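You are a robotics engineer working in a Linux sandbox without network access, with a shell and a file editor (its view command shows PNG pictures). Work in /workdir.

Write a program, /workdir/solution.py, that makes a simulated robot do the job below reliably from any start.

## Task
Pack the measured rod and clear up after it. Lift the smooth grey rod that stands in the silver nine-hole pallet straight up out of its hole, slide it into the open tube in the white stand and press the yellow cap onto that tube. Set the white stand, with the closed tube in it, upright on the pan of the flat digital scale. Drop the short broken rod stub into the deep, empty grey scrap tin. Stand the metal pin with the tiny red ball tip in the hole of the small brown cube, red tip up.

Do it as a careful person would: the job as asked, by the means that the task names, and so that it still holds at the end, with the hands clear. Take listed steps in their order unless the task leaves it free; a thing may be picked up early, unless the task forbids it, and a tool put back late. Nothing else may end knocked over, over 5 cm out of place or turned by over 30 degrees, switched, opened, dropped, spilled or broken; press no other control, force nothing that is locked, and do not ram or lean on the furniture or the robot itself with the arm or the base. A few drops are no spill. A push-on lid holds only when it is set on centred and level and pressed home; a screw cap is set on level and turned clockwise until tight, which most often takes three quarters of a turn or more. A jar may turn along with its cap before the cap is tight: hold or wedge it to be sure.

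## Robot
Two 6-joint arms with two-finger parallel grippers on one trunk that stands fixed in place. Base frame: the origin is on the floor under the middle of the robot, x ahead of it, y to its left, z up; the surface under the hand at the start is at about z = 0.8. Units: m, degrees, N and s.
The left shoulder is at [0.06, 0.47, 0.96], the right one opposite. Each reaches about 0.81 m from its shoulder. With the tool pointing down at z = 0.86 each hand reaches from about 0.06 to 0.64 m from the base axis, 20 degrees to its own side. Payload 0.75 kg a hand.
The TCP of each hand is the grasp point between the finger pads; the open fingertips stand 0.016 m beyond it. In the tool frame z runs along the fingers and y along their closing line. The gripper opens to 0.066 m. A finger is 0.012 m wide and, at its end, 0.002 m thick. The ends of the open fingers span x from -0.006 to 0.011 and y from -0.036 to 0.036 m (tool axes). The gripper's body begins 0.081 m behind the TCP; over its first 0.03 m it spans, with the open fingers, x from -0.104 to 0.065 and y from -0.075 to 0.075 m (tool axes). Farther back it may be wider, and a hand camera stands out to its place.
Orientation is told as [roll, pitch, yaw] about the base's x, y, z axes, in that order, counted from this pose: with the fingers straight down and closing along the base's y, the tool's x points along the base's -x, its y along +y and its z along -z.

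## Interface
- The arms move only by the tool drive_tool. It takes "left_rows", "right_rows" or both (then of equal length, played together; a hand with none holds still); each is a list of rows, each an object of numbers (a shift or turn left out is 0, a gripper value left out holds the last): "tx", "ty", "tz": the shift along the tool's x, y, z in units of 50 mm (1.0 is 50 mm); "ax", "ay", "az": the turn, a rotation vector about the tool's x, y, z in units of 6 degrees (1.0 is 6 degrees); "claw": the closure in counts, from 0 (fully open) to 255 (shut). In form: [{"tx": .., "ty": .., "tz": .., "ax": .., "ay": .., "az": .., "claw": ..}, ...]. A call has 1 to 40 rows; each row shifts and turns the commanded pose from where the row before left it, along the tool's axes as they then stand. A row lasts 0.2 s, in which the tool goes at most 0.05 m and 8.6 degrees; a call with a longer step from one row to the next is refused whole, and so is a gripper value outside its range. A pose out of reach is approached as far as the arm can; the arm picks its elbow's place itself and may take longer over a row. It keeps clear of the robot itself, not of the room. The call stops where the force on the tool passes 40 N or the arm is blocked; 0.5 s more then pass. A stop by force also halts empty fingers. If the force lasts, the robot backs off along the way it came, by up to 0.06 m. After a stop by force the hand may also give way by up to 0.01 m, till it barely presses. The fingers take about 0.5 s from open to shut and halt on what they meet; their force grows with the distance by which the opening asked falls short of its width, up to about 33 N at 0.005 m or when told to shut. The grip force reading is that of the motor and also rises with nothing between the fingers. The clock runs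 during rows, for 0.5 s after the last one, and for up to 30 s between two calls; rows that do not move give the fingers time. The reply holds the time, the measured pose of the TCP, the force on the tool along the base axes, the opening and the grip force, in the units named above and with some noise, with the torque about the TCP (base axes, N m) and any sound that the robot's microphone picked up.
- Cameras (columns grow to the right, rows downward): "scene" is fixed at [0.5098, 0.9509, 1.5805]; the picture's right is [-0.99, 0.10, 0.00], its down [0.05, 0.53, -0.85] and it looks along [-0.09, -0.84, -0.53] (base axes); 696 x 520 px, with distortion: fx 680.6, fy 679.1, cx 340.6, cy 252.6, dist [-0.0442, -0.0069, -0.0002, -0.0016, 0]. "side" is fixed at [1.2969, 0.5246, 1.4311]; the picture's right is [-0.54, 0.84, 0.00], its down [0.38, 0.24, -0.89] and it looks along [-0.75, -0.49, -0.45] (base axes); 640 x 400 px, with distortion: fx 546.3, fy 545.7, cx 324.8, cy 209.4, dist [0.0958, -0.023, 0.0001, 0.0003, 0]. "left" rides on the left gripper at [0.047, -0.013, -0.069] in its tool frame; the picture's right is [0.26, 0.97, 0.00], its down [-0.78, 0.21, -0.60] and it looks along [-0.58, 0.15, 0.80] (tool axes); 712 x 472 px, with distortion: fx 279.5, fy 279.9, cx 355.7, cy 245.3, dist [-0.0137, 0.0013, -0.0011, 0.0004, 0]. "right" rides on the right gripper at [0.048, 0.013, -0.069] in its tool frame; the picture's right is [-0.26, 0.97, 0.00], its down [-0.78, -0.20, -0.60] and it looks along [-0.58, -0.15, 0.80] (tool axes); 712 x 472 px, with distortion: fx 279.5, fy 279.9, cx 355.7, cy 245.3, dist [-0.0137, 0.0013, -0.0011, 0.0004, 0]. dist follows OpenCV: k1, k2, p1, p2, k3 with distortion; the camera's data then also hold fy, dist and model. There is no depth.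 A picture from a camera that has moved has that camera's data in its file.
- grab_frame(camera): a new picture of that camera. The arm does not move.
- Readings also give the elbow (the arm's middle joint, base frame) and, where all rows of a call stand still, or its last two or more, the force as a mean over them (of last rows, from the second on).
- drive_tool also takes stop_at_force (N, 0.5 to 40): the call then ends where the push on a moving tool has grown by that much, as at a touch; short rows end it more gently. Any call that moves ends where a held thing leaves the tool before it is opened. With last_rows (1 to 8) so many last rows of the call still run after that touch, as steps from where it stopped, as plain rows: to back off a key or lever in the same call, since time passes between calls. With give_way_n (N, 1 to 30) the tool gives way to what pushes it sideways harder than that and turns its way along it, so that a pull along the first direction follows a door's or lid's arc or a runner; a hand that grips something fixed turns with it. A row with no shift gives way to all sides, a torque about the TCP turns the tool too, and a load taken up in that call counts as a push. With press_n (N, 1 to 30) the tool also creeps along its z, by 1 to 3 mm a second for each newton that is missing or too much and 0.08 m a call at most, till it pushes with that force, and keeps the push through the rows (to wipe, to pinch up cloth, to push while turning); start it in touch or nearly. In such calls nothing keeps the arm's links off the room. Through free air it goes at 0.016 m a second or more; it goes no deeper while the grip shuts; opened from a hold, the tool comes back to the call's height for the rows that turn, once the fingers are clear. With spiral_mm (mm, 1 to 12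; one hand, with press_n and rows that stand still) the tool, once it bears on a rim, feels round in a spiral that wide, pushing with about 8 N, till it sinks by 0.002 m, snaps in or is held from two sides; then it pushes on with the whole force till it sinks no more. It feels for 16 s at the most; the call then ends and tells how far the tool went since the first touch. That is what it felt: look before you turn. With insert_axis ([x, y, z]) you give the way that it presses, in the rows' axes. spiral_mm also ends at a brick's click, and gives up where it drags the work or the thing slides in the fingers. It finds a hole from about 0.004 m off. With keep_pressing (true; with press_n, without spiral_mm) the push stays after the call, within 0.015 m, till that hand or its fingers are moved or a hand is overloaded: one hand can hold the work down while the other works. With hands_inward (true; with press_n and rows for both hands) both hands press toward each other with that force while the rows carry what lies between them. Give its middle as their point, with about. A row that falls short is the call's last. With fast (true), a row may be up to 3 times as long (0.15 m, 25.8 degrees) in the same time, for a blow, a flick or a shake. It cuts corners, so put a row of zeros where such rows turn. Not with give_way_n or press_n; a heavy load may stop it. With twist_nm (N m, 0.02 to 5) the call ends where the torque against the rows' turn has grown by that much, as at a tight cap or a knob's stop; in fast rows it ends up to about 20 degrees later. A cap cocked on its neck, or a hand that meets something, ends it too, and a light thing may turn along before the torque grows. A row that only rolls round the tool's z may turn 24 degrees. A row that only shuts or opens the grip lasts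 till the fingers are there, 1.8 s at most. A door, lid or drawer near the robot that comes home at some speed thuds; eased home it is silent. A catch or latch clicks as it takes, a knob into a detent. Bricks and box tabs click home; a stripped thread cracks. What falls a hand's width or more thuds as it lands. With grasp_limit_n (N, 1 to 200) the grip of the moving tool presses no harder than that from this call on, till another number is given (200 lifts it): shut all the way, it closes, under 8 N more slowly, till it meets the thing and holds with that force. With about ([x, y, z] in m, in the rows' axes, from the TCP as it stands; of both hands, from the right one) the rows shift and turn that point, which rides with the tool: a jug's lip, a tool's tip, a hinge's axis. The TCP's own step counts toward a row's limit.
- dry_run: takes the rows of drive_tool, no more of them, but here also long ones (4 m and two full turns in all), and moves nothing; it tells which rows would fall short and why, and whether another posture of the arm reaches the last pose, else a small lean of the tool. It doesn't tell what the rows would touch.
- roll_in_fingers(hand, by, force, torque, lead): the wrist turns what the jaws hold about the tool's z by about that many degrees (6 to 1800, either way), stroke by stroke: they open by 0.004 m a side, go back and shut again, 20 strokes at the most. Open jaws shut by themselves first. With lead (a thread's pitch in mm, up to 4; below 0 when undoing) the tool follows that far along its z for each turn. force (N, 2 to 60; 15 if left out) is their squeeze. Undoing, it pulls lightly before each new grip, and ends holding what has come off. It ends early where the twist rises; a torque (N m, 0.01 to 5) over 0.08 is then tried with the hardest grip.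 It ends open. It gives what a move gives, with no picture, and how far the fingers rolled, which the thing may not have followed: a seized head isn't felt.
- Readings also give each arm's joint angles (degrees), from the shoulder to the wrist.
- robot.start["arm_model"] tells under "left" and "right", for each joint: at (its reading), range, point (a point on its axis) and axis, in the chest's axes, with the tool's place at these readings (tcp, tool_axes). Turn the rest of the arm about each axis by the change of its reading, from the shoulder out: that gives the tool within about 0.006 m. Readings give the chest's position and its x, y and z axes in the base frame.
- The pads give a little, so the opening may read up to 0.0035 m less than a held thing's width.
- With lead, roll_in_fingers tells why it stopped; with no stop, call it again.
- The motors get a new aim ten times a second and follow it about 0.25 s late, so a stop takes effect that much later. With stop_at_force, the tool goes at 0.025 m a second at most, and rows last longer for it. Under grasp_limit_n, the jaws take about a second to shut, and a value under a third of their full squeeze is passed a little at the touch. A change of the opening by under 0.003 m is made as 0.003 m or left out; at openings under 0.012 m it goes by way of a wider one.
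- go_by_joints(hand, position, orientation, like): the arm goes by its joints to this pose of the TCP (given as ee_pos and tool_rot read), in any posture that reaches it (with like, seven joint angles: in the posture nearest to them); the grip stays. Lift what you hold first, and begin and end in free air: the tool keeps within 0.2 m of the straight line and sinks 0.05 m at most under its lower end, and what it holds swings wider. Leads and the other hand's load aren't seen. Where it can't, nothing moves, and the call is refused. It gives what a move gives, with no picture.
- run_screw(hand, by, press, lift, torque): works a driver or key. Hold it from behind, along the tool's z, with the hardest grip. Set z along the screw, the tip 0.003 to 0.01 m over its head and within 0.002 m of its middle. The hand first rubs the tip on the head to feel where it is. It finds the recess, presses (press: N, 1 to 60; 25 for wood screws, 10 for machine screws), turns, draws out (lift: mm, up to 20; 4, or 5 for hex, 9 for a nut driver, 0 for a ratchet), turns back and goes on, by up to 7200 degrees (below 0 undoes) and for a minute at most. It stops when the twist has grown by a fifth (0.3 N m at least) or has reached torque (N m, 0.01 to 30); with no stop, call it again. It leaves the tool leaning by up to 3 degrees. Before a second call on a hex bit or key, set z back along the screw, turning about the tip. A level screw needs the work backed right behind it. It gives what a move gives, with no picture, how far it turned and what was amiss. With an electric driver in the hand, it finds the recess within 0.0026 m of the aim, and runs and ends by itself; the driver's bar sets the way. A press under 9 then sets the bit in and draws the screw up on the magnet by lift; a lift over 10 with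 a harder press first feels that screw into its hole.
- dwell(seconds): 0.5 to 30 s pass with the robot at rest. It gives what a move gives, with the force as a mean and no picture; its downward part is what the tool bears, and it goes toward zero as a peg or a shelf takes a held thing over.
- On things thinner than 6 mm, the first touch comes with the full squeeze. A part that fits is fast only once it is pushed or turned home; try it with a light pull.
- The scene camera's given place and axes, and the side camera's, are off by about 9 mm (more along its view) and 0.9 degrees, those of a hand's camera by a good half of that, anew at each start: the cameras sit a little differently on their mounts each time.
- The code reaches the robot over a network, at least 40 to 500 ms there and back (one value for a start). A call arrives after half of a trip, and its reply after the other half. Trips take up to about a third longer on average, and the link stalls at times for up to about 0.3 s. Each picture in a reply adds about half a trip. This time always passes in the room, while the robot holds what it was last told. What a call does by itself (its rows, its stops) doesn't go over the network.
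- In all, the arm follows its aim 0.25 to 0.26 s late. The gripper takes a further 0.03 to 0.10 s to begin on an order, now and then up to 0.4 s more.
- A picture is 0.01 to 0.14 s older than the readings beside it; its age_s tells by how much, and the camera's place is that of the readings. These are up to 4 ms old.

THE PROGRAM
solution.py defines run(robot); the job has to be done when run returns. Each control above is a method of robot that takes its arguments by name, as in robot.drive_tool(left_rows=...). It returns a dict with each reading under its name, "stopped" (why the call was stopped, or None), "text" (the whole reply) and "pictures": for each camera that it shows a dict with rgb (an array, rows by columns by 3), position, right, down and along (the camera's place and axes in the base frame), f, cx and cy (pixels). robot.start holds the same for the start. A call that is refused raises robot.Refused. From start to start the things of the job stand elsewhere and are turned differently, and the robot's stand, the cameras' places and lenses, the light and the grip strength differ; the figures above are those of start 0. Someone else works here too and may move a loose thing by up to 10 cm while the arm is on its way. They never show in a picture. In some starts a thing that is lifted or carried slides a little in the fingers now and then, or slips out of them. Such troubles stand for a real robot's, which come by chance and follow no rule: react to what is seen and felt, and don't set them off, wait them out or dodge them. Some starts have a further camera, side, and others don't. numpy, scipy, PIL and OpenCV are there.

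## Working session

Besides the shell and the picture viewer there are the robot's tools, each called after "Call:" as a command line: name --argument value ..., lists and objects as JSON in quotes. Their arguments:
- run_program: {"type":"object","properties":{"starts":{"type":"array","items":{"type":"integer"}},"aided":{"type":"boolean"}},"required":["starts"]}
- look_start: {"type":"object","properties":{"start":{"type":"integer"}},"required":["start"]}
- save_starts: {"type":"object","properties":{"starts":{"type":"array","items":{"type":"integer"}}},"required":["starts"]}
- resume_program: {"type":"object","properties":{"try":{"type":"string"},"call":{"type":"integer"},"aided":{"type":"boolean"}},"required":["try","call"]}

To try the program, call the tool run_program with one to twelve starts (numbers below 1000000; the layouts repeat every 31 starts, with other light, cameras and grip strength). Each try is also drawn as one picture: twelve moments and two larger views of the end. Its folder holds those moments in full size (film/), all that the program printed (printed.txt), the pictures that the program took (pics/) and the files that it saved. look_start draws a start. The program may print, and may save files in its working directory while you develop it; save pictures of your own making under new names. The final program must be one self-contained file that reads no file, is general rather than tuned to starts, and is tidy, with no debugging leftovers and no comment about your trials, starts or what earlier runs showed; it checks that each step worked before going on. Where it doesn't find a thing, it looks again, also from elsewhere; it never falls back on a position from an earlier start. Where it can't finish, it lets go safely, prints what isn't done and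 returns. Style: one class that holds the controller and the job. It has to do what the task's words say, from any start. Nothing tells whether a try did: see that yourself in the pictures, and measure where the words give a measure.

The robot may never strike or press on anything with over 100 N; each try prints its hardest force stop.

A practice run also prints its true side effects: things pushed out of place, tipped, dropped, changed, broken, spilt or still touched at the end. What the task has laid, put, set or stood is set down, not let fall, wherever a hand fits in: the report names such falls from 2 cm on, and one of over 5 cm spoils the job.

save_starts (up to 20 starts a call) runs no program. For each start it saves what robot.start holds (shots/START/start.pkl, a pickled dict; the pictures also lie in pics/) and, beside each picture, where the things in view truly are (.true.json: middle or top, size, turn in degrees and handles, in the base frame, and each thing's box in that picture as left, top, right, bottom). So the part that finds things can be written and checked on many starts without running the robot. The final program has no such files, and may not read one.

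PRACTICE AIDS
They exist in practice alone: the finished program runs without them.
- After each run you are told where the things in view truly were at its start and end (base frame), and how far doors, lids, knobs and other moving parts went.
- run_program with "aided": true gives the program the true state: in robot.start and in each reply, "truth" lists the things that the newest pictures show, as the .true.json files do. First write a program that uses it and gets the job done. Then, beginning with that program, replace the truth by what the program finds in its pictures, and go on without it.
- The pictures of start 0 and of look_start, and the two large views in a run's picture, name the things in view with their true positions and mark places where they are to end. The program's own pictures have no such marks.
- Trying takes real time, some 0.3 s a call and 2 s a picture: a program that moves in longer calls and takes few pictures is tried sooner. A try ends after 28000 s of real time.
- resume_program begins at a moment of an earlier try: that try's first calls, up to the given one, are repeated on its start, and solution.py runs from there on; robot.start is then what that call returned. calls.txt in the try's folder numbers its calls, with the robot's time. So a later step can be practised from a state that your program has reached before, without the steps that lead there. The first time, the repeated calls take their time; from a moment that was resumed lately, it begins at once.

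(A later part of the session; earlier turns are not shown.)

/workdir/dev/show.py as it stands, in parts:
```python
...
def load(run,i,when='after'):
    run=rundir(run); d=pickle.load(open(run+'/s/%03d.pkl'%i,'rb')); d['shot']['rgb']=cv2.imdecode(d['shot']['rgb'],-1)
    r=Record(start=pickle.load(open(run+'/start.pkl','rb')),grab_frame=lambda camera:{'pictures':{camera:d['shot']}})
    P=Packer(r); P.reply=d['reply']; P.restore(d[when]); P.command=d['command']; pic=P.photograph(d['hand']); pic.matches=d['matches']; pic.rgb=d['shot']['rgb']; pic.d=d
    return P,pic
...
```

```bash
cd /workdir && cat src/40_model.py
```

```text
# ---------------------------------------------------------------- the job

OPEN = 66.0
# The right arm's base fixes where the model's bench lies and how it is turned.
BASE_DOUBT = {"right": spread(0.1, 4, 0.5, 0.01), "left": spread(8, 4, 0.5, 1)}
JOINT_DOUBT = np.array([0.01, 0.6, 0.6, 3, 2, 2.5]) * DEG
PLAY = spread(0.3, 0.3, 0.07, 0.07)
# How far each joint trails its command while its angle grows, and while it shrinks.
TRAIL_GROWING = np.array([0.15, 0.5, 0.55, 0.3, 0.2, 0.3]) * DEG
TRAIL_SHRINKING = np.array([0.15, 1.6, 0.55, 0.3, 0.45, 0.3]) * -DEG
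CRUISE = 180.0
SIGHT_LINE = unit(np.array([0.0, -0.45, 1.0]))
WORK_AREA = np.array([[200, -580], [760, 420]])
PAD = np.array([1.0, 0.0, 4.0])
SURVEY = [(460, -330, 0), (460, -450, 0), (330, -330, 0), (460, -200, 0), (340, -100, 0),
          (580, -130, 0), (560, 30, 0), (400, 100, 0)]
UPRIGHT, LYING, UPSIDE_DOWN = turn(), turn(y=np.pi / 2), turn(y=np.pi)
# The ways in which the small things may rest, each with the height of what they rest on.
RESTS = {
    "rod": [(LYING, floor) for floor in (0.0, SCALE_TOP, PALLET_TOP)],
    "pin": [(LYING, floor) for floor in (PALLET_TOP, 0.0, SCALE_TOP)],
    "cap": [(rest, floor) for floor in (0.0, SCALE_TOP) for rest in (UPRIGHT, LYING)],
    "stub": [(rest, floor) for floor in (0.0, SCALE_TOP) for rest in (UPRIGHT, LYING)],
}


class Packer:
    """The controller and the job."""

    def __init__(self, robot):
        self.robot = robot
        self.reply = robot.start
        self.links = {hand: read_links(robot.start, hand) for hand in HANDS}
        self.command = {hand: read_pose(robot.start, hand) for hand in HANDS}
        self.nodes = {}
        self.covariance = np.zeros((0, 0))
        for hand in HANDS:
            shoulder = shift(*self.links[hand][0])
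            mount = invert(self.command[hand]) @ read_camera(robot.start["pictures"][hand])
            self.add_node(hand + " base", None, shoulder, BASE_DOUBT[hand])
            self.add_node(hand + " arm", hand + " base", invert(shoulder), JOINT_DOUBT)
            self.nodes[hand + " arm"].joints = self.joints(hand)
            self.add_node(hand, hand + " arm", np.eye(4), PLAY)
            self.add_node(hand + " camera", hand, mount, spread(3.5, 5, 0.5, 0.5))
        for name in SHAPES:
            self.add_node(name, None, np.eye(4), np.zeros(6))

    # ------------------------------------------------------------ the model

    def add_node(self, name, parent, pose, deviations):
        span = slice(len(self.covariance), len(self.covariance) + 6)
        self.nodes[name] = Record(parent=parent, pose=pose, span=span, known=False, joints=None, offsets=np.zeros(6))
        self.covariance = np.pad(self.covariance, (0, 6))
        self.covariance[span, span] = np.diag(deviations ** 2)

    def chain(self, name):
        """A node's pose over the bench, and the step that each unknown of the model gives it."""
        if name is None:
            return np.eye(4), np.zeros((6, len(self.covariance)))
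        node = self.nodes[name]
        pose, steps = self.chain(node.parent)
        pose = pose @ node.pose
        steps[:, node.span] = adjoint(pose)
        if node.joints is not None:
            tool, by_joint = forward(self.links[name.split()[0]], node.joints + node.offsets)
            steps[:, node.span] @= by_joint
            pose = pose @ tool
        return pose, steps

    def relative(self, origin, name):
        """The same for a node as seen from another one, with the steps in its own axes."""
        (base, base_steps), (pose, steps) = self.chain(origin), self.chain(name)
        return invert(base) @ pose, adjoint(invert(pose)) @ (steps - base_steps)

    def pose(self, name, origin=None):
        return invert(self.chain(origin)[0]) @ self.chain(name)[0]

    def known(self):
        return [name for name in SHAPES if self.nodes[name].known]

    def riders(self, name):
        """The known things that move with a node."""
        direct = [other for other in self.known() if self.nodes[other].parent == name]
        return direct + [rider for other in direct for rider in self.riders(other)]

    def put(self, name, parent, pose, deviations):
        """Begin anew with a thing, at a pose in its parent's axes."""
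        node = self.nodes[name]
        node.parent, node.pose, node.known = parent, pose, True
        self.covariance[node.span] = self.covariance[:, node.span] = 0
        self.loosen(name, deviations)

    def forget(self, name):
        for lost in [name] + self.riders(name):
            self.nodes[lost].known = False

    def loosen(self, name, deviations, about=None):
        """Allow for a thing having moved, in the axes of the pose about (else upright ones at its foot)."""
        pose, span = self.pose(name), self.nodes[name].span
        steps = adjoint(invert(pose) @ (shift(*pose[:3, 3]) if about is None else about)) * deviations
        self.covariance[span, span] += steps @ steps.T

    def attach(self, name, parent):
        """From now on a thing moves with another node."""
        node = self.nodes[name]
        change = np.eye(len(self.covariance))
        node.pose, change[node.span] = self.relative(parent, name)
        node.parent = parent
        self.covariance = change @ self.covariance @ change.T

    def assume(self, hand, joints):
        """Set an arm's readings. What was learnt about its play fades as the posture changes."""
        arm, play = self.nodes[hand + " arm"], self.nodes[hand]
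        kept = np.exp(-length(joints - arm.joints) / (20 * DEG))
        arm.joints = joints
        play.pose = from_step(kept * to_step(play.pose))
        self.covariance[play.span] *= kept
        self.covariance[:, play.span] *= kept
        self.covariance[play.span, play.span] += (1 - kept ** 2) * np.diag(PLAY ** 2)

    def correct(self, origin, name, fit):
        """Take in a measurement of a thing's pose as seen from another node (an iterated Kalman step)."""
        taken = np.zeros(len(self.covariance))
        for _ in range(3):
            view, steps = self.relative(origin, name)
            shared = self.covariance @ steps.T
            gain = shared @ np.linalg.inv(np.eye(6) + fit.weight @ steps @ shared)
            change = gain @ (fit.pull + fit.weight @ (to_step(invert(view) @ fit.view) + steps @ taken)) - taken
            taken += change
            for node in self.nodes.values():
                if node.joints is None:
                    node.pose = node.pose @ from_step(change[node.span])
                else:
                    node.offsets = node.offsets + change[node.span]
        self.covariance = self.covariance - gain @ fit.weight @ shared.T
        self.covariance = (self.covariance + self.covariance.T) / 2

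    def snapshot(self):
        return copy.deepcopy((self.nodes, self.covariance))

    def restore(self, snapshot):
        self.nodes, self.covariance = copy.deepcopy(snapshot)

    # ------------------------------------------------------------ seeing

    def blockers(self, picture, name, bench):
        """The bodies that may hide a thing, as planes in the axes of a camera that sees the bench at a pose."""
        bodies = [(invert(self.nodes[picture.hand + " camera"].pose), fingers(picture.gap), 1.5)]
        bodies += [(bench @ self.pose(other), SHAPES[other].solids, 0.7) for other in self.known() if other != name]
        return [carry_planes(pose, part.planes + [0, 0, 0, margin]) for pose, parts, margin in bodies for part in parts]

    def marks_in_sight(self, picture, name, view):
        """The marks of a thing that a picture shows if it has the pose view, and their share."""
        marks = outline(SHAPES[name], view, 3 / picture.focal[0])
        seen = in_sight(picture, carry(view, marks[:, :3]), self.blockers(picture, name, view @ invert(self.pose(name))))
        return marks[seen], seen.mean() if seen.sum() >= 12 else 0.0

    def observe(self, picture, name):
        """Correct the model by where a picture shows a thing. Gives the fit, or None if it can't be seen."""
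        camera = picture.hand + " camera"
        self.assume(picture.hand, picture.joints)
        believed, steps = self.relative(camera, name)
        doubt = steps @ self.covariance @ steps.T
        doubt += FIT_SLACK + 0.003 * np.diag(np.diag(doubt))
        marks, shown = self.marks_in_sight(picture, name, believed)
        if shown < 0.25:
            return None
        view = scan(picture, marks, believed, doubt)
        marks, shown = self.marks_in_sight(picture, name, view)
        if shown < 0.25:
            return None
        fit = fit_outline(picture, marks, view, believed, doubt)
        fit.shown = shown
        if fit.match >= MATCH:
            self.correct(camera, name, fit)
        return fit

    def photograph(self, hand):
        picture = develop(self.robot.grab_frame(camera=hand)["pictures"][hand])
        picture.hand, picture.joints, picture.gap = hand, self.joints(hand), self.gap(hand)
        return picture

    def look(self, hand):
        """Take a picture and follow every known thing in it."""
        picture = self.photograph(hand)
        picture.fits = {name: fit for name in self.known() if (fit := self.observe(picture, name))}
        picture.seen = {name for name, fit in picture.fits.items() if fit.match >= MATCH}
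        return picture

    def bench_map(self, pictures, name, level, cell):
        """The pictures' edges, laid over one another on a level above the bench."""
        ticks = [np.arange(low, high, cell) for low, high in WORK_AREA.T]
        grid = np.stack(np.meshgrid(*ticks, level, indexing="ij"), -1)[:, :, 0]
        total, weights = 0, 0
        for picture in pictures:
            self.assume(picture.hand, picture.joints)
            camera = self.pose(picture.hand + " camera")
            points = carry(invert(camera), grid)
            coarse = points[2::4, 2::4]
            seen = in_sight(picture, coarse.reshape(-1, 3), self.blockers(picture, name, invert(camera)))
            steepness = (camera[2, 3] - level) / length(coarse)
            weight = cv2.resize(seen.reshape(steepness.shape) * (steepness > 0.45) * steepness ** 2, grid.shape[1::-1])
            total = total + weight * edge_map(picture, points, SHAPES[name].parts[0].tint)
            weights = weights + weight
        return total / (weights + 0.3)

    def support(self, point):
        """The height of the surface under a point."""
        tops = [SHAPES[name].top for name in ("pallet", "stand", "scale") if self.nodes[name].known
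                and outside(SHAPES[name].solids[0].planes, carry(invert(self.pose(name)), [[*point[:2], 14]]))[0] < 0]
        return max(tops, default=0.0)

    def guesses(self, pictures, name, rest, floor):
        """Poses at which a thing may rest on a level: rest turns it onto the side that is down."""
        thing = SHAPES[name]
        heights = carry(rest, thing.solids[0].points)[:, 2]
        lying = abs(rest[2, 2]) < 0.5
        rest = shift(lying * -thing.top / 2, 0, floor - min(heights.min(), 0)) @ rest
        level = floor + (thing.width / 2 if lying else thing.top)
        cell = 2.5 if thing.width > 30 else 1.5
        marks = outline(thing, turn(x=np.pi) @ shift(z=-5000) @ rest, cell / 5000)
        marks[:, :3], marks[:, 3:6] = carry(rest, marks[:, :3]), marks[:, 3:6] @ rest[:3, :3].T
        yaws = np.arange(0, (360 if lying else thing.period) * DEG + 1e-6, 3 * cell / length(marks[:, :2]).max())
        poses = []
        for _, row, column, yaw in best_places(self.bench_map(pictures, name, level, cell), cell, marks, yaws, 60):
            place = WORK_AREA[0] + cell * np.array([row, column])
            if self.support(place) == floor:
                poses.append(shift(*place) @ turn(z=yaw) @ rest)
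        return poses[:4]

    def options(self, pictures, name):
        """Where a thing may be, as lists of (parent, pose, deviations); the usual places come first."""
        if name == "tube":
            yield [("stand", np.eye(4), spread(0.7, 0.2, 0.5, 1))] * self.nodes["stand"].known
            return
        if name == "rod" and self.nodes["pallet"].known:
            yield [("pallet", shift(x, y, PALLET_HOLE_FLOOR), spread(0.4, 0.2, 0.5, 1)) for x, y in PALLET_HOLES]
        across = 25 if len(pictures) == 1 else 4
        for rest, floor in RESTS.get(name, [(UPRIGHT, 0.0)]):
            yield [(None, pose, spread(across, 0.2, 0.1, 4)) for pose in self.guesses(pictures, name, rest, floor)]

    def find(self, pictures, name):
        """Search pictures for a thing, and adopt the place that they bear out best."""
        self.forget(name)
        before = best = self.snapshot()
        most = 0.0
        for options in self.options(pictures, name):
            for option in options:
                self.put(name, *option)
                fits = [fit for picture in pictures if (fit := self.observe(picture, name))]
                evidence = sum(fit.shown * (fit.match - 0.5) for fit in fits) - 0.3
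                if evidence > most:
                    most, best = evidence, self.snapshot()
                self.restore(before)
            if most > 0:
                break
        self.restore(best)
        for hand in HANDS:
            self.assume(hand, self.joints(hand))
        return most > 0
```

```bash
cd /workdir && cat src/50_move.py src/60_job.py src/90_run.py
```

```text
    # ------------------------------------------------------------ moving

    def joints(self, hand):
        return backward(self.links[hand], read_pose(self.reply, hand))

    def gap(self, hand):
        return 1000 * self.reply[hand + "_finger_gap"]

    def joints_for(self, hand, pose):
        """The readings at which a hand truly has a pose."""
        arm = self.nodes[hand + " arm"]
        as_read = invert(self.nodes[hand + " base"].pose @ arm.pose) @ pose @ invert(self.nodes[hand].pose)
        return backward(self.links[hand], as_read, least_bend=14 * DEG) - arm.offsets

    def drive(self, hand, aims, gap=None, **options):
        """Command a hand through poses, as the robot reads them; gap also sets the fingers."""
        rows = []
        for aim in aims:
            origin = self.command[hand]
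            step = to_step(invert(origin) @ aim)
            count = 1 + int(max(length(step[:3]) / 48, length(step[3:]) / (8.3 * DEG)))
            for index in range(1, count + 1):
                reached = origin @ from_step(step * index / count)
                row = to_step(invert(self.command[hand]) @ reached) / np.repeat([50, 6 * DEG], 3)
                rows.append(dict(zip(("tx", "ty", "tz", "ax", "ay", "az"), row.tolist())))
                self.command[hand] = reached
        rows.append({})
        if gap is not None:
            rows[0]["claw"] = round(255 * (1 - min(gap, OPEN) / OPEN))
        for first in range(0, len(rows), 40):
            self.reply = self.robot.drive_tool(**{hand + "_rows": rows[first:first + 40]}, **options)
            self.assume(hand, self.joints(hand))
            if self.reply["stopped"]:
                self.command[hand] = read_pose(self.reply, hand)
                return False
        return True

    def follow(self, hand, path, gap=None, afresh=False):
        """Drive through joint readings, leading each joint by what its friction holds back."""
        last = self.joints(hand)
        lead = backward(self.links[hand], self.command[hand]) - last
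        aims = []
        for joints in path:
            present = 0 if afresh else lead
            wanted = np.where(joints > last, np.maximum(present, TRAIL_GROWING), np.minimum(present, TRAIL_SHRINKING))
            lead = lead + (wanted - lead) * np.minimum(np.abs(joints - last) / (0.6 * DEG), 1)
            aims.append(forward(self.links[hand], joints + lead)[0])
            last = joints
        return self.drive(hand, aims, gap)

    def line(self, hand, start, end, stride):
        """Joint readings along the straight way between two poses."""
        step = to_step(invert(start) @ end)
        count = int(np.ceil(max(length(step[:3]) / stride, length(step[3:]) / (5 * DEG)) - 1e-6))
        return [self.joints_for(hand, start @ from_step(step * (index + 1) / count)) for index in range(count)]

    def glide(self, hand, goal, gap=None, stride=12):
        return self.follow(hand, self.line(hand, self.pose(hand), goal, stride), gap)

    def nudge(self, hand, way):
        """Shift the command a little, without turning it."""
        now = self.pose(hand)
        here, there = (forward(self.links[hand], self.joints_for(hand, pose))[0] for pose in (now, shift(*way) @ now))
        return self.drive(hand, [shift(*(there - here)[:3, 3]) @ self.command[hand]])

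    def miss(self, hand, goal, point):
        """The way from a point of the hand to where the pose goal would put it."""
        return carry(goal, point) - carry(self.pose(hand), point)

    def steer(self, hand, goal, point=(0, 0, 0), within=1.2):
        """Correct the hand until the readings show it at a pose nearby."""
        for _ in range(7):
            miss = self.miss(hand, goal, point)
            askew = length(to_step(invert(goal) @ self.pose(hand))[3:]) > 1.0 * DEG
            if length(miss * [1, 1, 0.6]) < within and not askew:
                return True
            if not (self.glide(hand, goal) if askew or length(miss) > 4 else self.nudge(hand, 0.9 * miss)):
                break
        return False

    def sink(self, hand, goal, point, stride, within, give=8.0):
        """Lower a point of the hand along the vertical through its goal, waiting while it is off that line.

        Ends there, or where the command has gone on by give while the hand stays. Gives the height left.
        """
        owed = waited = 0
        miss = self.miss(hand, goal, point)
        while miss[2] < -0.6 and owed < give:
            waited = waited + 1 if length(miss[:2]) > within and waited < 3 else 0
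            down = 0 if waited else np.clip(-miss[2], 1, stride)
            if not self.nudge(hand, [*np.clip(0.8 * miss[:2], -3, 3), -down]):
                break
            before, miss = miss, self.miss(hand, goal, point)
            sunk = miss[2] - before[2]
            owed = 0 if sunk > max(0.5 * down, 0.5) else owed + down - sunk
        return -self.miss(hand, goal, point)[2]

    def rise(self, hand, height, stride):
        """Lift the hand straight up, correcting it after each stride."""
        start = self.pose(hand)
        for _ in range(int(height / stride) + 6):
            risen = self.pose(hand)[2, 3] - start[2, 3]
            if risen > height:
                return True
            if not self.glide(hand, shift(z=risen + stride) @ start, stride=stride / 3):
                break
        return False

    def travel(self, hand, goal, gap=None):
        """Go to a pose by way of a height at which the hand and its load pass over everything."""
        bulk = np.vstack([body.points for body in fingers(OPEN) + PALM] + [self.skin(self.riders(hand), hand)])

        def raised(pose):
            return shift(z=max(0, CRUISE - carry(pose, bulk)[:, 2].min())) @ pose

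        start = self.pose(hand)
        first, last = self.joints_for(hand, raised(start)), self.joints_for(hand, raised(goal))
        count = 1 + int(max(np.abs(last - first).max() / (6 * DEG), length((goal - start)[:3, 3]) / 35))
        arm = self.nodes[hand + " arm"]
        base = self.pose(hand + " base") @ arm.pose
        across = [self.joints_for(hand, raised(base @ forward(self.links[hand], joints + arm.offsets)[0]))
                  for joints in np.linspace(first, last, count + 1)]
        path = self.line(hand, start, raised(start), 30) + across + across[-1:] + self.line(hand, raised(goal), goal, 22)
        return self.follow(hand, path, gap, afresh=True)

    def park(self, hand):
        side = np.sign(self.links[hand][0, 1])
        rest = shift(290, 430 * side, 270) @ pointing(0, 0)
        if length((rest - self.pose(hand))[:3, 3]) > 40:
            self.travel(hand, rest)

    def go(self, hand, goal, gap=None):
        """Travel to a pose, with the other hand out of the way."""
        self.park(HANDS[1 - HANDS.index(hand)])
        return self.travel(hand, goal, gap)

    # ------------------------------------------------------------ choosing poses

    def skin(self, names, origin=None):
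        """Points on the surfaces of things."""
        return np.vstack([np.zeros((0, 3))] + [carry(self.pose(name, origin), SHAPES[name].skin) for name in names])

    def crowding(self, pose, gap, obstacles):
        """A cost that grows as a hand comes near the bench, the walls or points of other things."""
        near = carry(invert(pose), obstacles)
        near = near[(np.abs(near[:, :2]) < [130, 100]).all(1) & (near[:, 2] < 40)]
        cost = 0.0
        for bodies, margin in ((fingers(gap), 3), (PALM, 6)):
            corners = carry(pose, np.vstack([body.points for body in bodies]))
            room = min([outside(body.planes, near).min(initial=99) for body in bodies]
                       + [2 * corners[:, 2].min(), 590 - np.abs(corners[:, 1]).max(), corners[:, 0].min() - 175])
            cost += 4 * np.exp((margin - room) / (1.5 * margin)) if room > margin else np.inf
        return cost

    def viewpoints(self, hand, point, distance):
        """Poses, with their costs, from which a hand's camera sees a point clear of the fingers."""
        mount = self.pose(hand + " camera", hand)
        back = shift(*-carry(mount, distance * SIGHT_LINE))
        obstacles = self.skin(set(self.known()) - set(self.riders(hand)))
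        views = []
        for heading in np.arange(-180, 180, 30) * DEG:
            for lean in np.array([-25, 0, 20, 40]) * DEG:
                pose = shift(*point) @ pointing(heading, lean) @ back
                cost = strain(self.joints_for(hand, pose)) + 2 * lean ** 2
                if cost < 5:
                    cost += self.crowding(shift(z=-25) @ pose, OPEN + 30, obstacles)
                if cost < 5:
                    views.append((cost, pose))
        return sorted(views, key=lambda view: view[0])

    # ------------------------------------------------------------ searching

    def look_at(self, hands, point, distance):
        """A list with one picture of a point, by the hand that gets there most easily; empty if none does."""
        views = [(cost, hand, pose) for hand in hands for cost, pose in self.viewpoints(hand, point, distance)[:1]]
        if not views:
            return []
        _, hand, pose = min(views, key=lambda view: view[0])
        self.go(hand, pose, OPEN)
        return [self.look(hand)]

    def novelty(self, hand, pose, name):
        """How much a picture of a thing from a pose would tell about the arm."""
        arm = self.nodes[hand + " arm"]
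        present, arm.joints = arm.joints, self.joints_for(hand, pose)
        steps = self.relative(hand + " camera", name)[1] / spread(0.4, 0.6, 0.2, 0.1)[:, None]
        arm.joints = present
        return np.linalg.slogdet(np.eye(6) + steps @ self.covariance @ steps.T)[1]

    def calibrate(self, hand, names, distances):
        """Look at things from the postures that tell most about the arm's and the camera's errors."""
        pictures = []
        for distance in distances:
            views = [(self.novelty(hand, pose, name) - 0.5 * cost, pose) for name in names if self.nodes[name].known
                     for cost, pose in self.viewpoints(hand, carry(self.pose(name), UP * SHAPES[name].top), distance)]
            if views:
                self.go(hand, max(views, key=lambda view: view[0])[1], OPEN)
                pictures.append(self.look(hand))
        return pictures

    def survey(self):
        """Find the pallet, calibrate the right arm on it, find the other things and calibrate the left arm."""
        pictures = []
        for point in SURVEY:
            pictures += self.look_at(["right"], point, 340)
            if not self.nodes["pallet"].known and self.find(pictures[-1:], "pallet"):
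                pictures += self.calibrate("right", ["pallet"], (260, 260, 240))
        for name in SHAPES:
            if not self.nodes[name].known:
                self.find(pictures, name)
        self.calibrate("right", ["pallet", "stand", "cube"], (190, 190, 170))
        self.look_at(["left"], self.pose("scale")[:3, 3], 330)
        self.calibrate("left", ["scale", "tin"], (280, 240, 200))

    # ------------------------------------------------------------ handling

    def plan(self, name, grips, goals, opening, hands=HANDS):
        """Choose the hand and the grip (a pose in the thing's axes) that best take a thing to one of its goals.

        Grips and goals come with a cost each.
        """
        start = self.pose(name)
        others = self.skin(set(self.known()) - {name, *self.riders(name)})
        picks = [(cost + strain(self.joints_for(hand, start @ grip)), hand, grip) for hand in hands for cost, grip in grips]
        best, choice = np.inf, None
        for cost, hand, grip in sorted(picks, key=lambda pick: pick[0]):
            if cost >= best:
                break
            cost += self.crowding(start @ grip, opening, others)
            if cost < best:
                cost += self.best_goal(hand, grip, goals, opening, others)[0]
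            if cost < best:
                best, choice = cost, (hand, grip)
        return choice

    def best_goal(self, hand, grip, goals, opening, others):
        ranked = [(cost + strain(self.joints_for(hand, goal @ grip)), goal) for cost, goal in goals]
        best = np.inf, None
        for cost, goal in sorted(ranked, key=lambda entry: entry[0]):
            if cost >= best[0]:
                break
            best = min(best, (cost + self.crowding(goal @ grip, opening, others), goal), key=lambda entry: entry[0])
        return best

    def centre_in_hand(self, hand, name):
        """The shut fingers have drawn a thing's axis into the plane between them."""
        self.attach(name, hand)
        self.loosen(name, np.array([0.5, 3, 0.5, 3 * DEG, 0.7 * DEG, 3 * DEG]), self.pose(hand))
        view = self.nodes[name].pose
        points = np.array([[0, 0, 0], UP * SHAPES[name].top] + [[50, 0, 0]] * (SHAPES[name].period > 0))
        slopes = np.c_[np.tile(view[1, :3], (len(points), 1)), np.cross(points, view[1, :3])] / 0.3
        self.correct(hand, name, Record(view=view, weight=slopes.T @ slopes, pull=slopes.T @ carry(view, points)[:, 1] / -0.3))

    def pick(self, hand, name, grip, opening, lift):
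        above = max(30, self.skin([name])[:, 2].max() + 30 - (self.pose(name) @ grip)[2, 3])
        self.go(hand, shift(z=above) @ self.pose(name) @ grip, opening)
        self.loosen(name, spread(1.5, 0.2, 0.1, 1))
        self.look(hand)
        self.steer(hand, shift(z=above - 12) @ self.pose(name) @ grip, within=3)
        self.glide(hand, shift(z=7) @ self.pose(name) @ grip)
        self.loosen(name, spread(1, 0.2, 0.1, 1))
        self.look(hand)
        self.sink(hand, self.pose(name) @ grip, PAD, 4, 2)
        self.steer(hand, self.pose(name) @ grip, PAD, 1.2)
        self.drive(hand, [], 0)
        self.centre_in_hand(hand, name)
        self.look(hand)
        self.rise(hand, lift, 9)

    def check_load(self, hand, name, target):
        self.loosen(name, np.array([1.5, 0.1, 1.5, 0.1 * DEG, 2 * DEG, 0.1 * DEG]), self.pose(hand))
        self.loosen(target, spread(1, 0.2, 0.1, 1))
        return self.look(hand)

    def bring(self, hand, name, target, goals, opening):
        others = self.skin(set(self.known()) - set(self.riders(hand)))
        seat = invert(self.pose(target)) @ self.best_goal(hand, self.pose(hand, name), goals, opening, others)[1]
        return lambda above: shift(z=above) @ self.pose(target) @ seat @ self.pose(hand, name)

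    def round_grips(self, height, leans, liked):
        return [(((lean - liked) / 15) ** 2, shift(z=height) @ pointing(heading * DEG, lean * DEG) @ shift(*-PAD))
                for heading in range(0, 360, 15) for lean in leans]

    def round_goals(self, target, height):
        return [(0, self.pose(target) @ shift(z=height) @ turn(z=yaw * DEG)) for yaw in range(0, 360, 15)]

    def insert(self, hand, name, target, aim, depth, within):
        self.go(hand, aim(depth + 30))
        self.check_load(hand, name, target)
        foot = lambda: self.nodes[name].pose[:3, 3]
        self.steer(hand, aim(depth + 14), foot(), 3)
        self.check_load(hand, name, target)
        self.sink(hand, aim(depth + 4), foot(), 3, 2 * within)
        self.look(hand)
        left = self.sink(hand, aim(depth - 5), foot(), 2, within)
        self.check_load(hand, name, target)
        return left

    def pack_rod(self):
        goals = self.round_goals("tube", 21)
        hand, grip = self.plan("rod", self.round_grips(89, (15, 25, 35, 45), 22), goals, 36, ["right"])
        self.pick(hand, "rod", grip, 36, 26)
        aim = self.bring(hand, "rod", "tube", goals, 30)
        if self.insert(hand, "rod", "tube", aim, TUBE_TOP - 21, 0.6) < 2:
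            self.sink(hand, aim(0), carry(self.nodes["rod"].pose, UP * 30), 8, 2)
        self.look(hand)
        self.drive(hand, [], 34)
        self.put("rod", "tube", shift(z=TUBE_FLOOR), spread(1, 1, 1, 1))
        self.glide(hand, shift(z=35) @ self.pose(hand))
        self.loosen("stand", spread(1.5, 0.2, 0.1, 1))
        self.loosen("tube", spread(0.5, 0.2, 0.5, 1))
        self.look(hand)

    def cap_tube(self):
        goals = self.round_goals("tube", 84)
        hand, grip = self.plan("cap", self.round_grips(20, (5, 15, 25, 35), 15), goals, 50, ["right"])
        self.pick(hand, "cap", grip, 50, 5)
        aim = self.bring(hand, "cap", "tube", goals, 44)
        self.insert(hand, "cap", "tube", aim, 25, 0.8)
        self.sink(hand, aim(-5), self.nodes["cap"].pose[:3, 3], 3, 0.6, give=40)
        self.check_load(hand, "cap", "tube")
        self.attach("cap", "tube")
        self.drive(hand, [], 50)
        self.glide(hand, shift(z=35) @ self.pose(hand))
        self.loosen("stand", spread(1.5, 0.2, 0.1, 1))
        self.loosen("tube", spread(0.5, 0.2, 0.5, 1))
        self.loosen("cap", spread(0.5, 2, 1, 1))
        self.look(hand)

    def weigh_stand(self):
        grips = [(((lean - 35) / 20) ** 2 + ((back - 15) / 15) ** 2,
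                  turn(z=end) @ shift(-back, 0, 27) @ pointing(0, lean * DEG) @ shift(*-PAD))
                 for end in (0, np.pi) for lean in (35, 45, 50) for back in (15, 25)]
        goals = [((x * x + y * y) / 20 ** 2 + 2 * np.sin(2 * yaw * DEG) ** 2,
                  self.pose("scale") @ shift(18 + x, y, SCALE_TOP) @ turn(z=yaw * DEG))
                 for x in (-20, -10, 0) for y in (-20, -10, 0, 10, 20) for yaw in range(0, 360, 15)]
        hand, grip = self.plan("stand", grips, goals, 60, ["right"])
        self.pick(hand, "stand", grip, 60, 20)
        aim = self.bring(hand, "stand", "scale", goals, 60)
        self.go(hand, aim(35))
        self.check_load(hand, "stand", "scale")
        self.steer(hand, aim(14), within=3)
        self.sink(hand, aim(-5), self.nodes["stand"].pose[:3, 3], 4, 3, give=5)
        self.look(hand)
        self.attach("stand", "scale")
        self.drive(hand, [], OPEN)
        self.glide(hand, shift(z=60) @ self.pose(hand) @ shift(z=-40))
        self.loosen("stand", spread(1.5, 1, 1, 1))
        self.look(hand)

    def scrap_stub(self):
        goals = self.round_goals("tin", 40)
        hand, grip = self.plan("stub", self.round_grips(20, (0, 10, 20, 30), 5), goals, 32)
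        self.pick(hand, "stub", grip, 36, 5)
        aim = self.bring(hand, "stub", "tin", goals, 24)
        self.go(hand, aim(60))
        self.check_load(hand, "stub", "tin")
        self.steer(hand, aim(40), within=3)
        self.glide(hand, aim(0))
        self.look(hand)
        self.drive(hand, [], 24)
        self.forget("stub")
        self.glide(hand, shift(z=60) @ self.pose(hand))
        self.look(hand)

    def stand_pin(self):
        goals = self.round_goals("cube", CUBE_FLOOR + 2)
        up = self.pose("pin")[2, :3]
        grips = [(((lean - 45) / 15) ** 2, shift(z=50) @ pointing(np.arctan2(-up[1], -up[0]), lean * DEG) @ shift(*-PAD))
                 for lean in (40, 45, 50, 55, 60)]
        hand, grip = self.plan("pin", grips, goals, 32, ["right"])
        self.pick(hand, "pin", grip, 32, 8)
        aim = self.bring(hand, "pin", "cube", goals, 30)
        if self.insert(hand, "pin", "cube", aim, CUBE_TOP - CUBE_FLOOR - 2, 0.35) < 2:
            self.sink(hand, aim(0), carry(self.nodes["pin"].pose, UP * 10), 5, 1.5)
        self.look(hand)
        self.drive(hand, [], 34)
        self.put("pin", "cube", shift(z=CUBE_FLOOR), spread(0.5, 1, 1, 1))
        self.glide(hand, shift(z=30) @ self.pose(hand) @ shift(z=-40))
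        self.loosen("cube", spread(1.5, 0.2, 0.1, 1))
        self.look(hand)

    def work(self):
        self.survey()
        self.pack_rod()
        self.cap_tube()
        self.weigh_stand()
        self.scrap_stub()
        self.stand_pin()
        for hand in HANDS:
            self.park(hand)


def run(robot):
    Packer(robot).work()
```

```bash
cd /workdir && cat dev/wrap.py dev/ed.py dev/lg dev/show.py dev/jl.py dev/build.sh
```

```text
"dev wrapper: logs calls and saves snapshots"
import sys,time,pickle,os,traceback,shutil
sys.path[:0]=['/workdir','/workdir/dev']
from ov import *
np.set_printoptions(precision=1,suppress=True,linewidth=220)
F=lambda v:'['+' '.join('%.1f'%x for x in v)+']'
U6=np.array([1,1,1,DEG,DEG,DEG])
class Dev(Packer):
    def __init__(s,robot):
        s.f=open('log.txt','w'); s.n=0; s.np=0; s.depth=0; s.calls=[]; os.makedirs('s',exist_ok=True); shutil.copy('/workdir/job.py','job_used.py')
        class Proxy:
            start=robot.start; Refused=robot.Refused
            def __getattr__(p,k):
                def f(**a):
                    r=getattr(robot,k)(**a); s.n+=1
                    if k=='grab_frame': s.shot=r
                    else:
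                        s.calls.append((s.n,k,a,r))
                        if r.get('stopped'): s.say('STOPPED',r['stopped'],loud=True)
                        for key in r:
                            if not key.startswith(('left','right','chest','stop')) and key not in('t','stopped','text','pictures','truth'): s.say('NOTE',key,r[key],loud=True)
                    return r
                return f
        super().__init__(Proxy())
        pickle.dump({k:v for k,v in robot.start.items()},open('start.pkl','wb'))
    def say(s,*a,loud=False):
        print('%3d'%s.n+' '*s.depth,*a,file=s.f,flush=True)
    def drive(s,hand,aims,gap=None,**o):
        ok=super().drive(hand,aims,gap,**o); P=s.pose(hand); x=''
        if getattr(s,'goal',None) and s.goal[0]==hand: x='miss '+F(Packer.miss(s,*s.goal))+' rot '+F(to_step(invert(P)@s.goal[1])[3:]/DEG)
        s.say('.',hand[0],len(aims),F(P[:3,3]),'lag',F((s.command[hand]-read_pose(s.reply,hand))[:3,3]),'gap %.1f'%s.gap(hand),'Fz %.0f'%s.reply[hand+'_force'][2],x,o or '')
        return ok
    def photograph(s,hand):
        p=super().photograph(hand); s.np+=1; p.no=s.np; s.pic=p; shot=s.shot['pictures'][hand]
        s.rec=dict(shot={**shot,'rgb':cv2.imencode('.png',shot['rgb'])[1]},hand=hand,reply=s.reply,before=s.snapshot(),truth=s.shot.get('truth'),call=s.n,command=dict(s.command))
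        s.dump(); return p
    def dump(s):
        s.rec['after']=s.snapshot(); s.rec['matches']={n:f.match for n,f in getattr(s.pic,'fits',{}).items()}
        pickle.dump(s.rec,open('s/%03d.pkl'%s.np,'wb'))
    def look(s,hand,*a,**k):
        p=super().look(hand,*a,**k); s.dump()
        s.say('PIC',p.no,hand[0],' '.join('%s %.2f%s'%(n,f.match,'!%.0f'%f.surprise if f.surprise>12 else '') for n,f in p.fits.items()),' '.join('| %s in hand %s ax %s'%(n,F(s.nodes[n].pose[:3,3]),F([np.arctan2(-s.nodes[n].pose[0,2],-s.nodes[n].pose[2,2])/DEG,s.nodes[n].pose[1,2]/DEG])) for n in s.riders(hand)[:1]))
        return p
    def state(s):
        s.say('STATE',' '.join('%s%s'%(n,F(centre(s,n))) for n in s.known()))
def traced(name):
    def f(s,*a,**k):
        s.say('>',name,*[x for x in a if isinstance(x,(str,int,float))]); s.depth+=1; old=getattr(s,'goal',None); t=time.process_time()
        if name in('steer','sink'): s.goal=(a[0],a[1],a[2] if len(a)>2 else k.get('point',(0,0,0)))
        try: r=getattr(Packer,name)(s,*a,**k)
        finally: s.depth-=1; s.goal=old
        if isinstance(r,(bool,np.bool_,float,str)) or r is None and name not in('calibrate','park'): s.say('<',name,'%.1f'%r if isinstance(r,float) else r,'cpu %.1f'%(time.process_time()-t) if time.process_time()-t>1.5 else '')
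        if s.depth==0: s.state()
        return r
    return f
QUIET='marks_in_sight best_goal round_grips round_goals attach centre_in_hand bring check_load forget drive follow line glide nudge miss joints gap joints_for add_node chain relative pose known riders put loosen assume correct snapshot restore blockers observe photograph look bench_map support guesses options skin crowding viewpoints novelty travel park work go look_at'.split()
for name,v in list(vars(Packer).items()):
    if callable(v) and name[0]!='_' and name not in QUIET and name not in vars(Dev) and not isinstance(v,staticmethod): setattr(Dev,name,traced(name))
def main(robot,body=lambda P:P.work()):
    P=Dev(robot)
    try: body(P)
    except Exception: traceback.print_exc(file=P.f); print(traceback.format_exc()[-150:])
    finally:
        P.say('END t',P.reply['t'],'cpu %.0f'%time.process_time()); pickle.dump(dict(calls=P.calls,final=P.snapshot()),open('calls.pkl','wb'))
def sub(f,a,b):
    import glob
    f=glob.glob('/workdir/src/%s*'%f)[0] if isinstance(f,int) else f
    s=open(f).read(); assert s.count(a)==1,(f,a,s.count(a)); open(f,'w').write(s.replace(a,b))
def method(name,text,after=None):
    "replace (or add after another) a def in src"
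    import glob,re
    for f in sorted(glob.glob('/workdir/src/*.py')):
        s=open(f).read(); m=re.search(r'^( *)def %s\(.*?\n(?=\n+(?:\1|)[^ \n]|\n*\Z)'%(after or name),s,re.S|re.M)
        if m:
            text=text.strip('\n')+'\n' if text else ''
            gap='\n' if m.group(1) else '\n\n'
            new=s[:m.end()]+gap+text+s[m.end():] if after else s[:m.start()]+text+s[m.end()+(0 if text else len(gap)):]
            open(f,'w').write(new); return
    raise KeyError(after or name)
#!/bin/bash
# lg 10_22 from to [grep -v pattern]
d=$(printf "/workdir/runs/%03d_start%s" ${1%_*} ${1#*_})
awk -v a=$2 -v b=$3 '$1>=a && $1<=b' $d/log.txt | grep -v "STATE\|< rise\|< steer\|None${4:+\\|$4}" | sed 's/^ *//; s/  */ /g' | cut -c1-${W:-200}
"show.py run 'pic list' cols scale [crop x0,y0,x1,y1] [raw]"
from ov import *
import pickle,glob
from sheet import sheet,lab
def rundir(r):
    a,b=r.split('_'); return '/workdir/runs/%03d_start%s'%(int(a),b)
def load(run,i,when='after'):
    run=rundir(run); d=pickle.load(open(run+'/s/%03d.pkl'%i,'rb')); d['shot']['rgb']=cv2.imdecode(d['shot']['rgb'],-1)
    r=Record(start=pickle.load(open(run+'/start.pkl','rb')),grab_frame=lambda camera:{'pictures':{camera:d['shot']}})
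    P=Packer(r); P.reply=d['reply']; P.restore(d[when]); P.command=d['command']; pic=P.photograph(d['hand']); pic.matches=d['matches']; pic.rgb=d['shot']['rgb']; pic.d=d
    return P,pic
if __name__=='__main__':
    import os; os.system('rm -f /workdir/dev/m0.png')
    ims=[]; z=float(sys.argv[3]); crop=eval(sys.argv[4]) if len(sys.argv)>4 else None
    for spec in sys.argv[1].split():
        run,idx=spec.split(':'); idx=eval(idx)
        for i in ([idx] if isinstance(idx,int) else idx):
            P,pic=load(run,i); im=overlay(P,pic,pic.rgb,z,[] if len(sys.argv)>5 else None)
            if crop: im=im[int(crop[1]*z):int(crop[3]*z),int(crop[0]*z):int(crop[2]*z)]
            ims.append(lab(im,'%s:%d'%(run,i)))
    sheet(ims,int(sys.argv[2]),'/workdir/dev/m0.png')
from show import *
def series(run,h='right'):
    d=rundir(run); st=pickle.load(open(d+'/start.pkl','rb')); L=read_links(st,h); C=read_pose(st,h); out=[]
    for n,k,a,r in pickle.load(open(d+'/calls.pkl','rb'))['calls']:
        if h+'_rows' not in a: continue
        for row in a[h+'_rows']: C=C@from_step(np.array([row.get(x,0) for x in('tx','ty','tz','ax','ay','az')])*np.repeat([50,6*DEG],3))
        if r['stopped']: C=read_pose(r,h)
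        out.append((n,backward(L,C)/DEG,backward(L,read_pose(r,h))/DEG,r))
    return out
G=lambda v,f='%5.2f':' '.join(f%x for x in v)
if __name__=='__main__':
    S=series(sys.argv[1]); a,b=int(sys.argv[2]),int(sys.argv[3])
    for (n0,c0,m0,_),(n,c,m,r) in zip(S,S[1:]):
        if a<=n<=b: print(n,G(m[[1,2,4]],'%.0f'),'|dc',G(c-c0),'|dm',G(m-m0),'|lag',G(c-m))
#!/bin/sh
cd /workdir && cat src/*.py > job.py && python3 -c "import job"
```

View /workdir/start0/pics/000_scene.png

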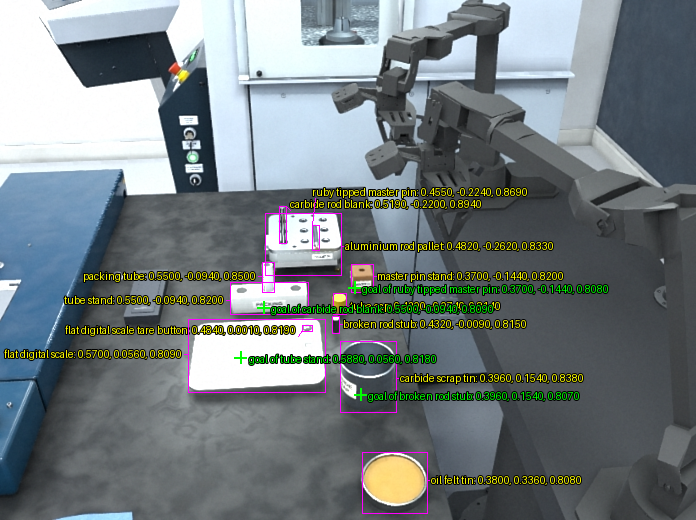

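```bash
cd /workdir && ls runs runs/010_start0 runs/010_start0/film; cat dev/ov.py; cat runs/010_start0/printed.txt | head; python3 -c "
import pickle
s=pickle.load(open('runs/010_start0/start.pkl','rb'))
print(s['arm_model']['right']); print(s['text'][:3000]); print(s.get('truth'))"
```

```text
runs:
003_start0
004_start15
004_start2
004_start22
004_start5
005_start1
005_start3
006_start1
007_start22
008_start1
009_start0
009_start13
009_start27
009_start7
010_start0
010_start13
010_start22

runs/010_start0:
calls.pkl
calls.txt
film
film.png
job_used.py
log.txt
pics
printed.txt
s
solution.py
start.pkl

runs/010_start0/film:
00_0s.png
01_24s.png
02_43s.png
03_74s.png
04_97s.png
05_125s.png
06_147s.png
07_174s.png
08_205s.png
09_255s.png
10_299s.png
11_338s.png
import sys; sys.path[:0]=['/workdir','/workdir/dev']
import job; from job import *
def overlay(P,pic,rgb,z=1,names=None):
    im=cv2.resize(rgb,None,fx=z,fy=z,interpolation=cv2.INTER_CUBIC if z>1 else cv2.INTER_AREA) if z!=1 else rgb.copy()
    for n in (P.known() if names is None else names):
        v=P.pose(n,pic.hand+' camera'); m=outline(SHAPES[n],v,4/pic.focal[0]); X=carry(v,m[:,:3])
        if not len(X): continue
        k=in_sight(pic,X,P.blockers(pic,n,invert(P.pose(pic.hand+' camera')))); q=getattr(pic,'matches',{}).get(n)
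        col=(0,128,255) if q is None else (0,255,0) if q>=MATCH else (255,0,0)
        for u in (project(pic,X[k])+.5)*z-.5: cv2.circle(im,tuple(np.round(u).astype(int)),0 if z<2 else 1,col,-1)
    return im
NAMES=dict(pallet='aluminium rod pallet',stand='tube stand',tube='packing tube',cube='master pin stand',cap='tube cap',scale='flat digital scale',rod='carbide rod blank',stub='broken rod stub',tin='carbide scrap tin',pin='ruby tipped master pin')
MID=dict(pallet=33,stand=20,tube=50,cube=20,cap=14,scale=9,rod=50,stub=15,tin=38,pin=44)
def true_centres(tr):
    t={a['name']:a for a in tr or []}
    return {n:1000*np.array(t[k]['centre'])-BENCH_TOP-[5*(n=='pallet'),0,0] for n,k in NAMES.items() if k in t}
def centre(P,n): return carry(P.pose(n),[0,0,MID[n]])
n
    try: body(P)
         ~~~~^^^
  File "/workdir/dev/wrap.py", line 59, in <lambda>
    def main(robot,body=lambda P:P.work()):
                                 ~~~~~~^^
  File "/workdir/job.py", line 1125, in work
    self.scrap_stub()
    ~~~~~~~~~~~~~~~^^
  File "/workdir/dev/wrap.py", line 50, in f
{'at': [50.04, 6.45, 0.0, 81.52, 0.13, 92.56, 49.85], 'range': [[-175.0, 175.0], [-104.0, 70.0], [0.0, 0.0], [2.0, 178.0], [-175.0, 175.0], [-105.0, 126.0], [-175.0, 175.0]], 'point': [[0.06, -0.47, -0.0481], [0.06, -0.47, 0.0], [0.06, -0.47, 0.0], [0.1197, -0.3988, 0.2914], [0.2481, -0.2456, 0.2985], [0.3122, -0.169, 0.302], [0.3114, -0.1696, 0.1973]], 'axis': [[0.0, 0.0, 1.0], [-0.7664, 0.6423, 0.0], [0.0, 0.0, 0.0], [-0.7664, 0.6423, 0.0], [0.6419, 0.766, 0.0353], [-0.7665, 0.6423, 0.0022], [-0.0077, -0.0057, -1.0]], 'slides': [False, False, False, False, False, False, False], 'tcp': [0.3108, -0.1701, 0.1023], 'tool_axes': [[-1.0, -0.0026, 0.0069], [-0.0026, 1.0, -0.0057], [-0.0069, -0.0057, -1.0]]}
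t: 0.0
left_ee_pos: [0.281, 0.0706, 1.0605]
left_tool_rot: [0.7, 0.4, -0.1]
left_force: [0.7, -0.8, 0.3]
left_ft_torque: [0.0, 0.0, -0.01]
left_finger_gap: 0.066
left_grip_force: 0.0
left_joint angles: [61.0, 20.8, 0.0, 61.4, 0.1, 98.6, 60.9]
left_elbow: [0.1391, 0.3278, 1.2189]
right_ee_pos: [0.3107, -0.17, 1.0622]
right_tool_rot: [-0.3, 0.4, 0.1]
right_force: [-0.6, -1.0, -0.2]
right_ft_torque: [0.01, -0.03, 0.01]
right_finger_gap: 0.066
right_grip_force: 0.1
right_joint angles: [50.0, 6.5, 0.0, 81.5, 0.1, 92.6, 49.8]
right_elbow: [0.1201, -0.3989, 1.251]
chest position: [0.0001, -0.0002, 0.96]
chest axes: [[1.0, 0.0, 0.0], [0.0, 1.0, 0.0], [0.0, 0.0, 1.0]]
[{'name': 'carbide rod blank', 'centre': [0.519, -0.22, 0.894], 'size': [0.01, 0.01, 0.1], 'yaw': -180.0, 'tilt': 0, 'foot_top_z': [0.844, 0.944]}, {'name': 'yellow cap packing tube', 'top': [0.55, -0.094, 0.809], 'size': [0.013, 0.013], 'yaw': -180.0}, {'name': 'packing tube', 'centre': [0.55, -0.094, 0.85], 'size': [0.019, 0.019, 0.088], 'yaw': -180.0, 'tilt': 0, 'foot_top_z': [0.806, 0.894]}, {'name': 'tube stand', 'centre': [0.55, -0.094, 0.82], 'size': [0.14, 0.04, 0.04], 'yaw': -180.0, 'tilt': 0, 'foot_top_z': [0.8, 0.84]}, {'name': 'flat digital scale pan', 'top': [0.588, 0.056, 0.818], 'size': [0.146, 0.14], 'yaw': -90.0}, {'name': 'broken rod stub', 'centre': [0.432, -0.009, 0.815], 'size': [0.012, 0.012, 0.03], 'yaw': -173.0, 'tilt': 0, 'foot_top_z': [0.8, 0.83]}, {'name': 'carbide scrap tin', 'centre': [0.396, 0.154, 0.838], 'size': [0.086, 0.084, 0.075], 'yaw': 104.0, 'tilt': 0, 'foot_top_z': [0.8, 0.875]}, {'name': 'ruby tipped master pin', 'centre': [0.455, -0.224, 0.869], 'size': [0.01, 0.01, 0.088], 'yaw': -180.0, 'tilt': 90, 'foot_top_z': [0.864, 0.874]}, {'name': 'master pin stand bore', 'top': [0.37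, -0.144, 0.808], 'size': [0.011, 0.011], 'yaw': -180.0}, {'name': 'master pin stand', 'centre': [0.37, -0.144, 0.82], 'size': [0.04, 0.04, 0.04], 'yaw': -180.0, 'tilt': 0, 'foot_top_z': [0.8, 0.84]}, {'name': 'tube cap', 'centre': [0.42, -0.074, 0.814], 'size': [0.026, 0.026, 0.028], 'yaw': -180.0, 'tilt': 0, 'foot_top_z': [0.8, 0.828]}, {'name': 'aluminium rod pallet', 'centre': [0.482, -0.262, 0.833], 'size': [0.15, 0.14, 0.065], 'yaw': -180.0, 'tilt': 0, 'foot_top_z': [0.8, 0.865]}, {'name': 'flat digital scale tare button', 'centre': [0.484, 0.001, 0.819], 'handles': [[0.484, 0.001, 0.821]], 'moves': 'slides', 'axis': [0.0, 0.0, -1.0], 'now': -0.0, 'shut_open': [0.0, 0.002]}, {'name': 'oil felt tin', 'centre': [0.38, 0.336, 0.808], 'size': [0.09, 0.09, 0.016], 'yaw': -180.0, 'tilt': 0, 'foot_top_z': [0.8, 0.816]}, {'name': 'flat digital scale', 'centre': [0.57, 0.056, 0.809], 'size': [0.17, 0.22, 0.018], 'yaw': -90.0, 'tilt': 0, 'foot_top_z': [0.8, 0.818]}]
```

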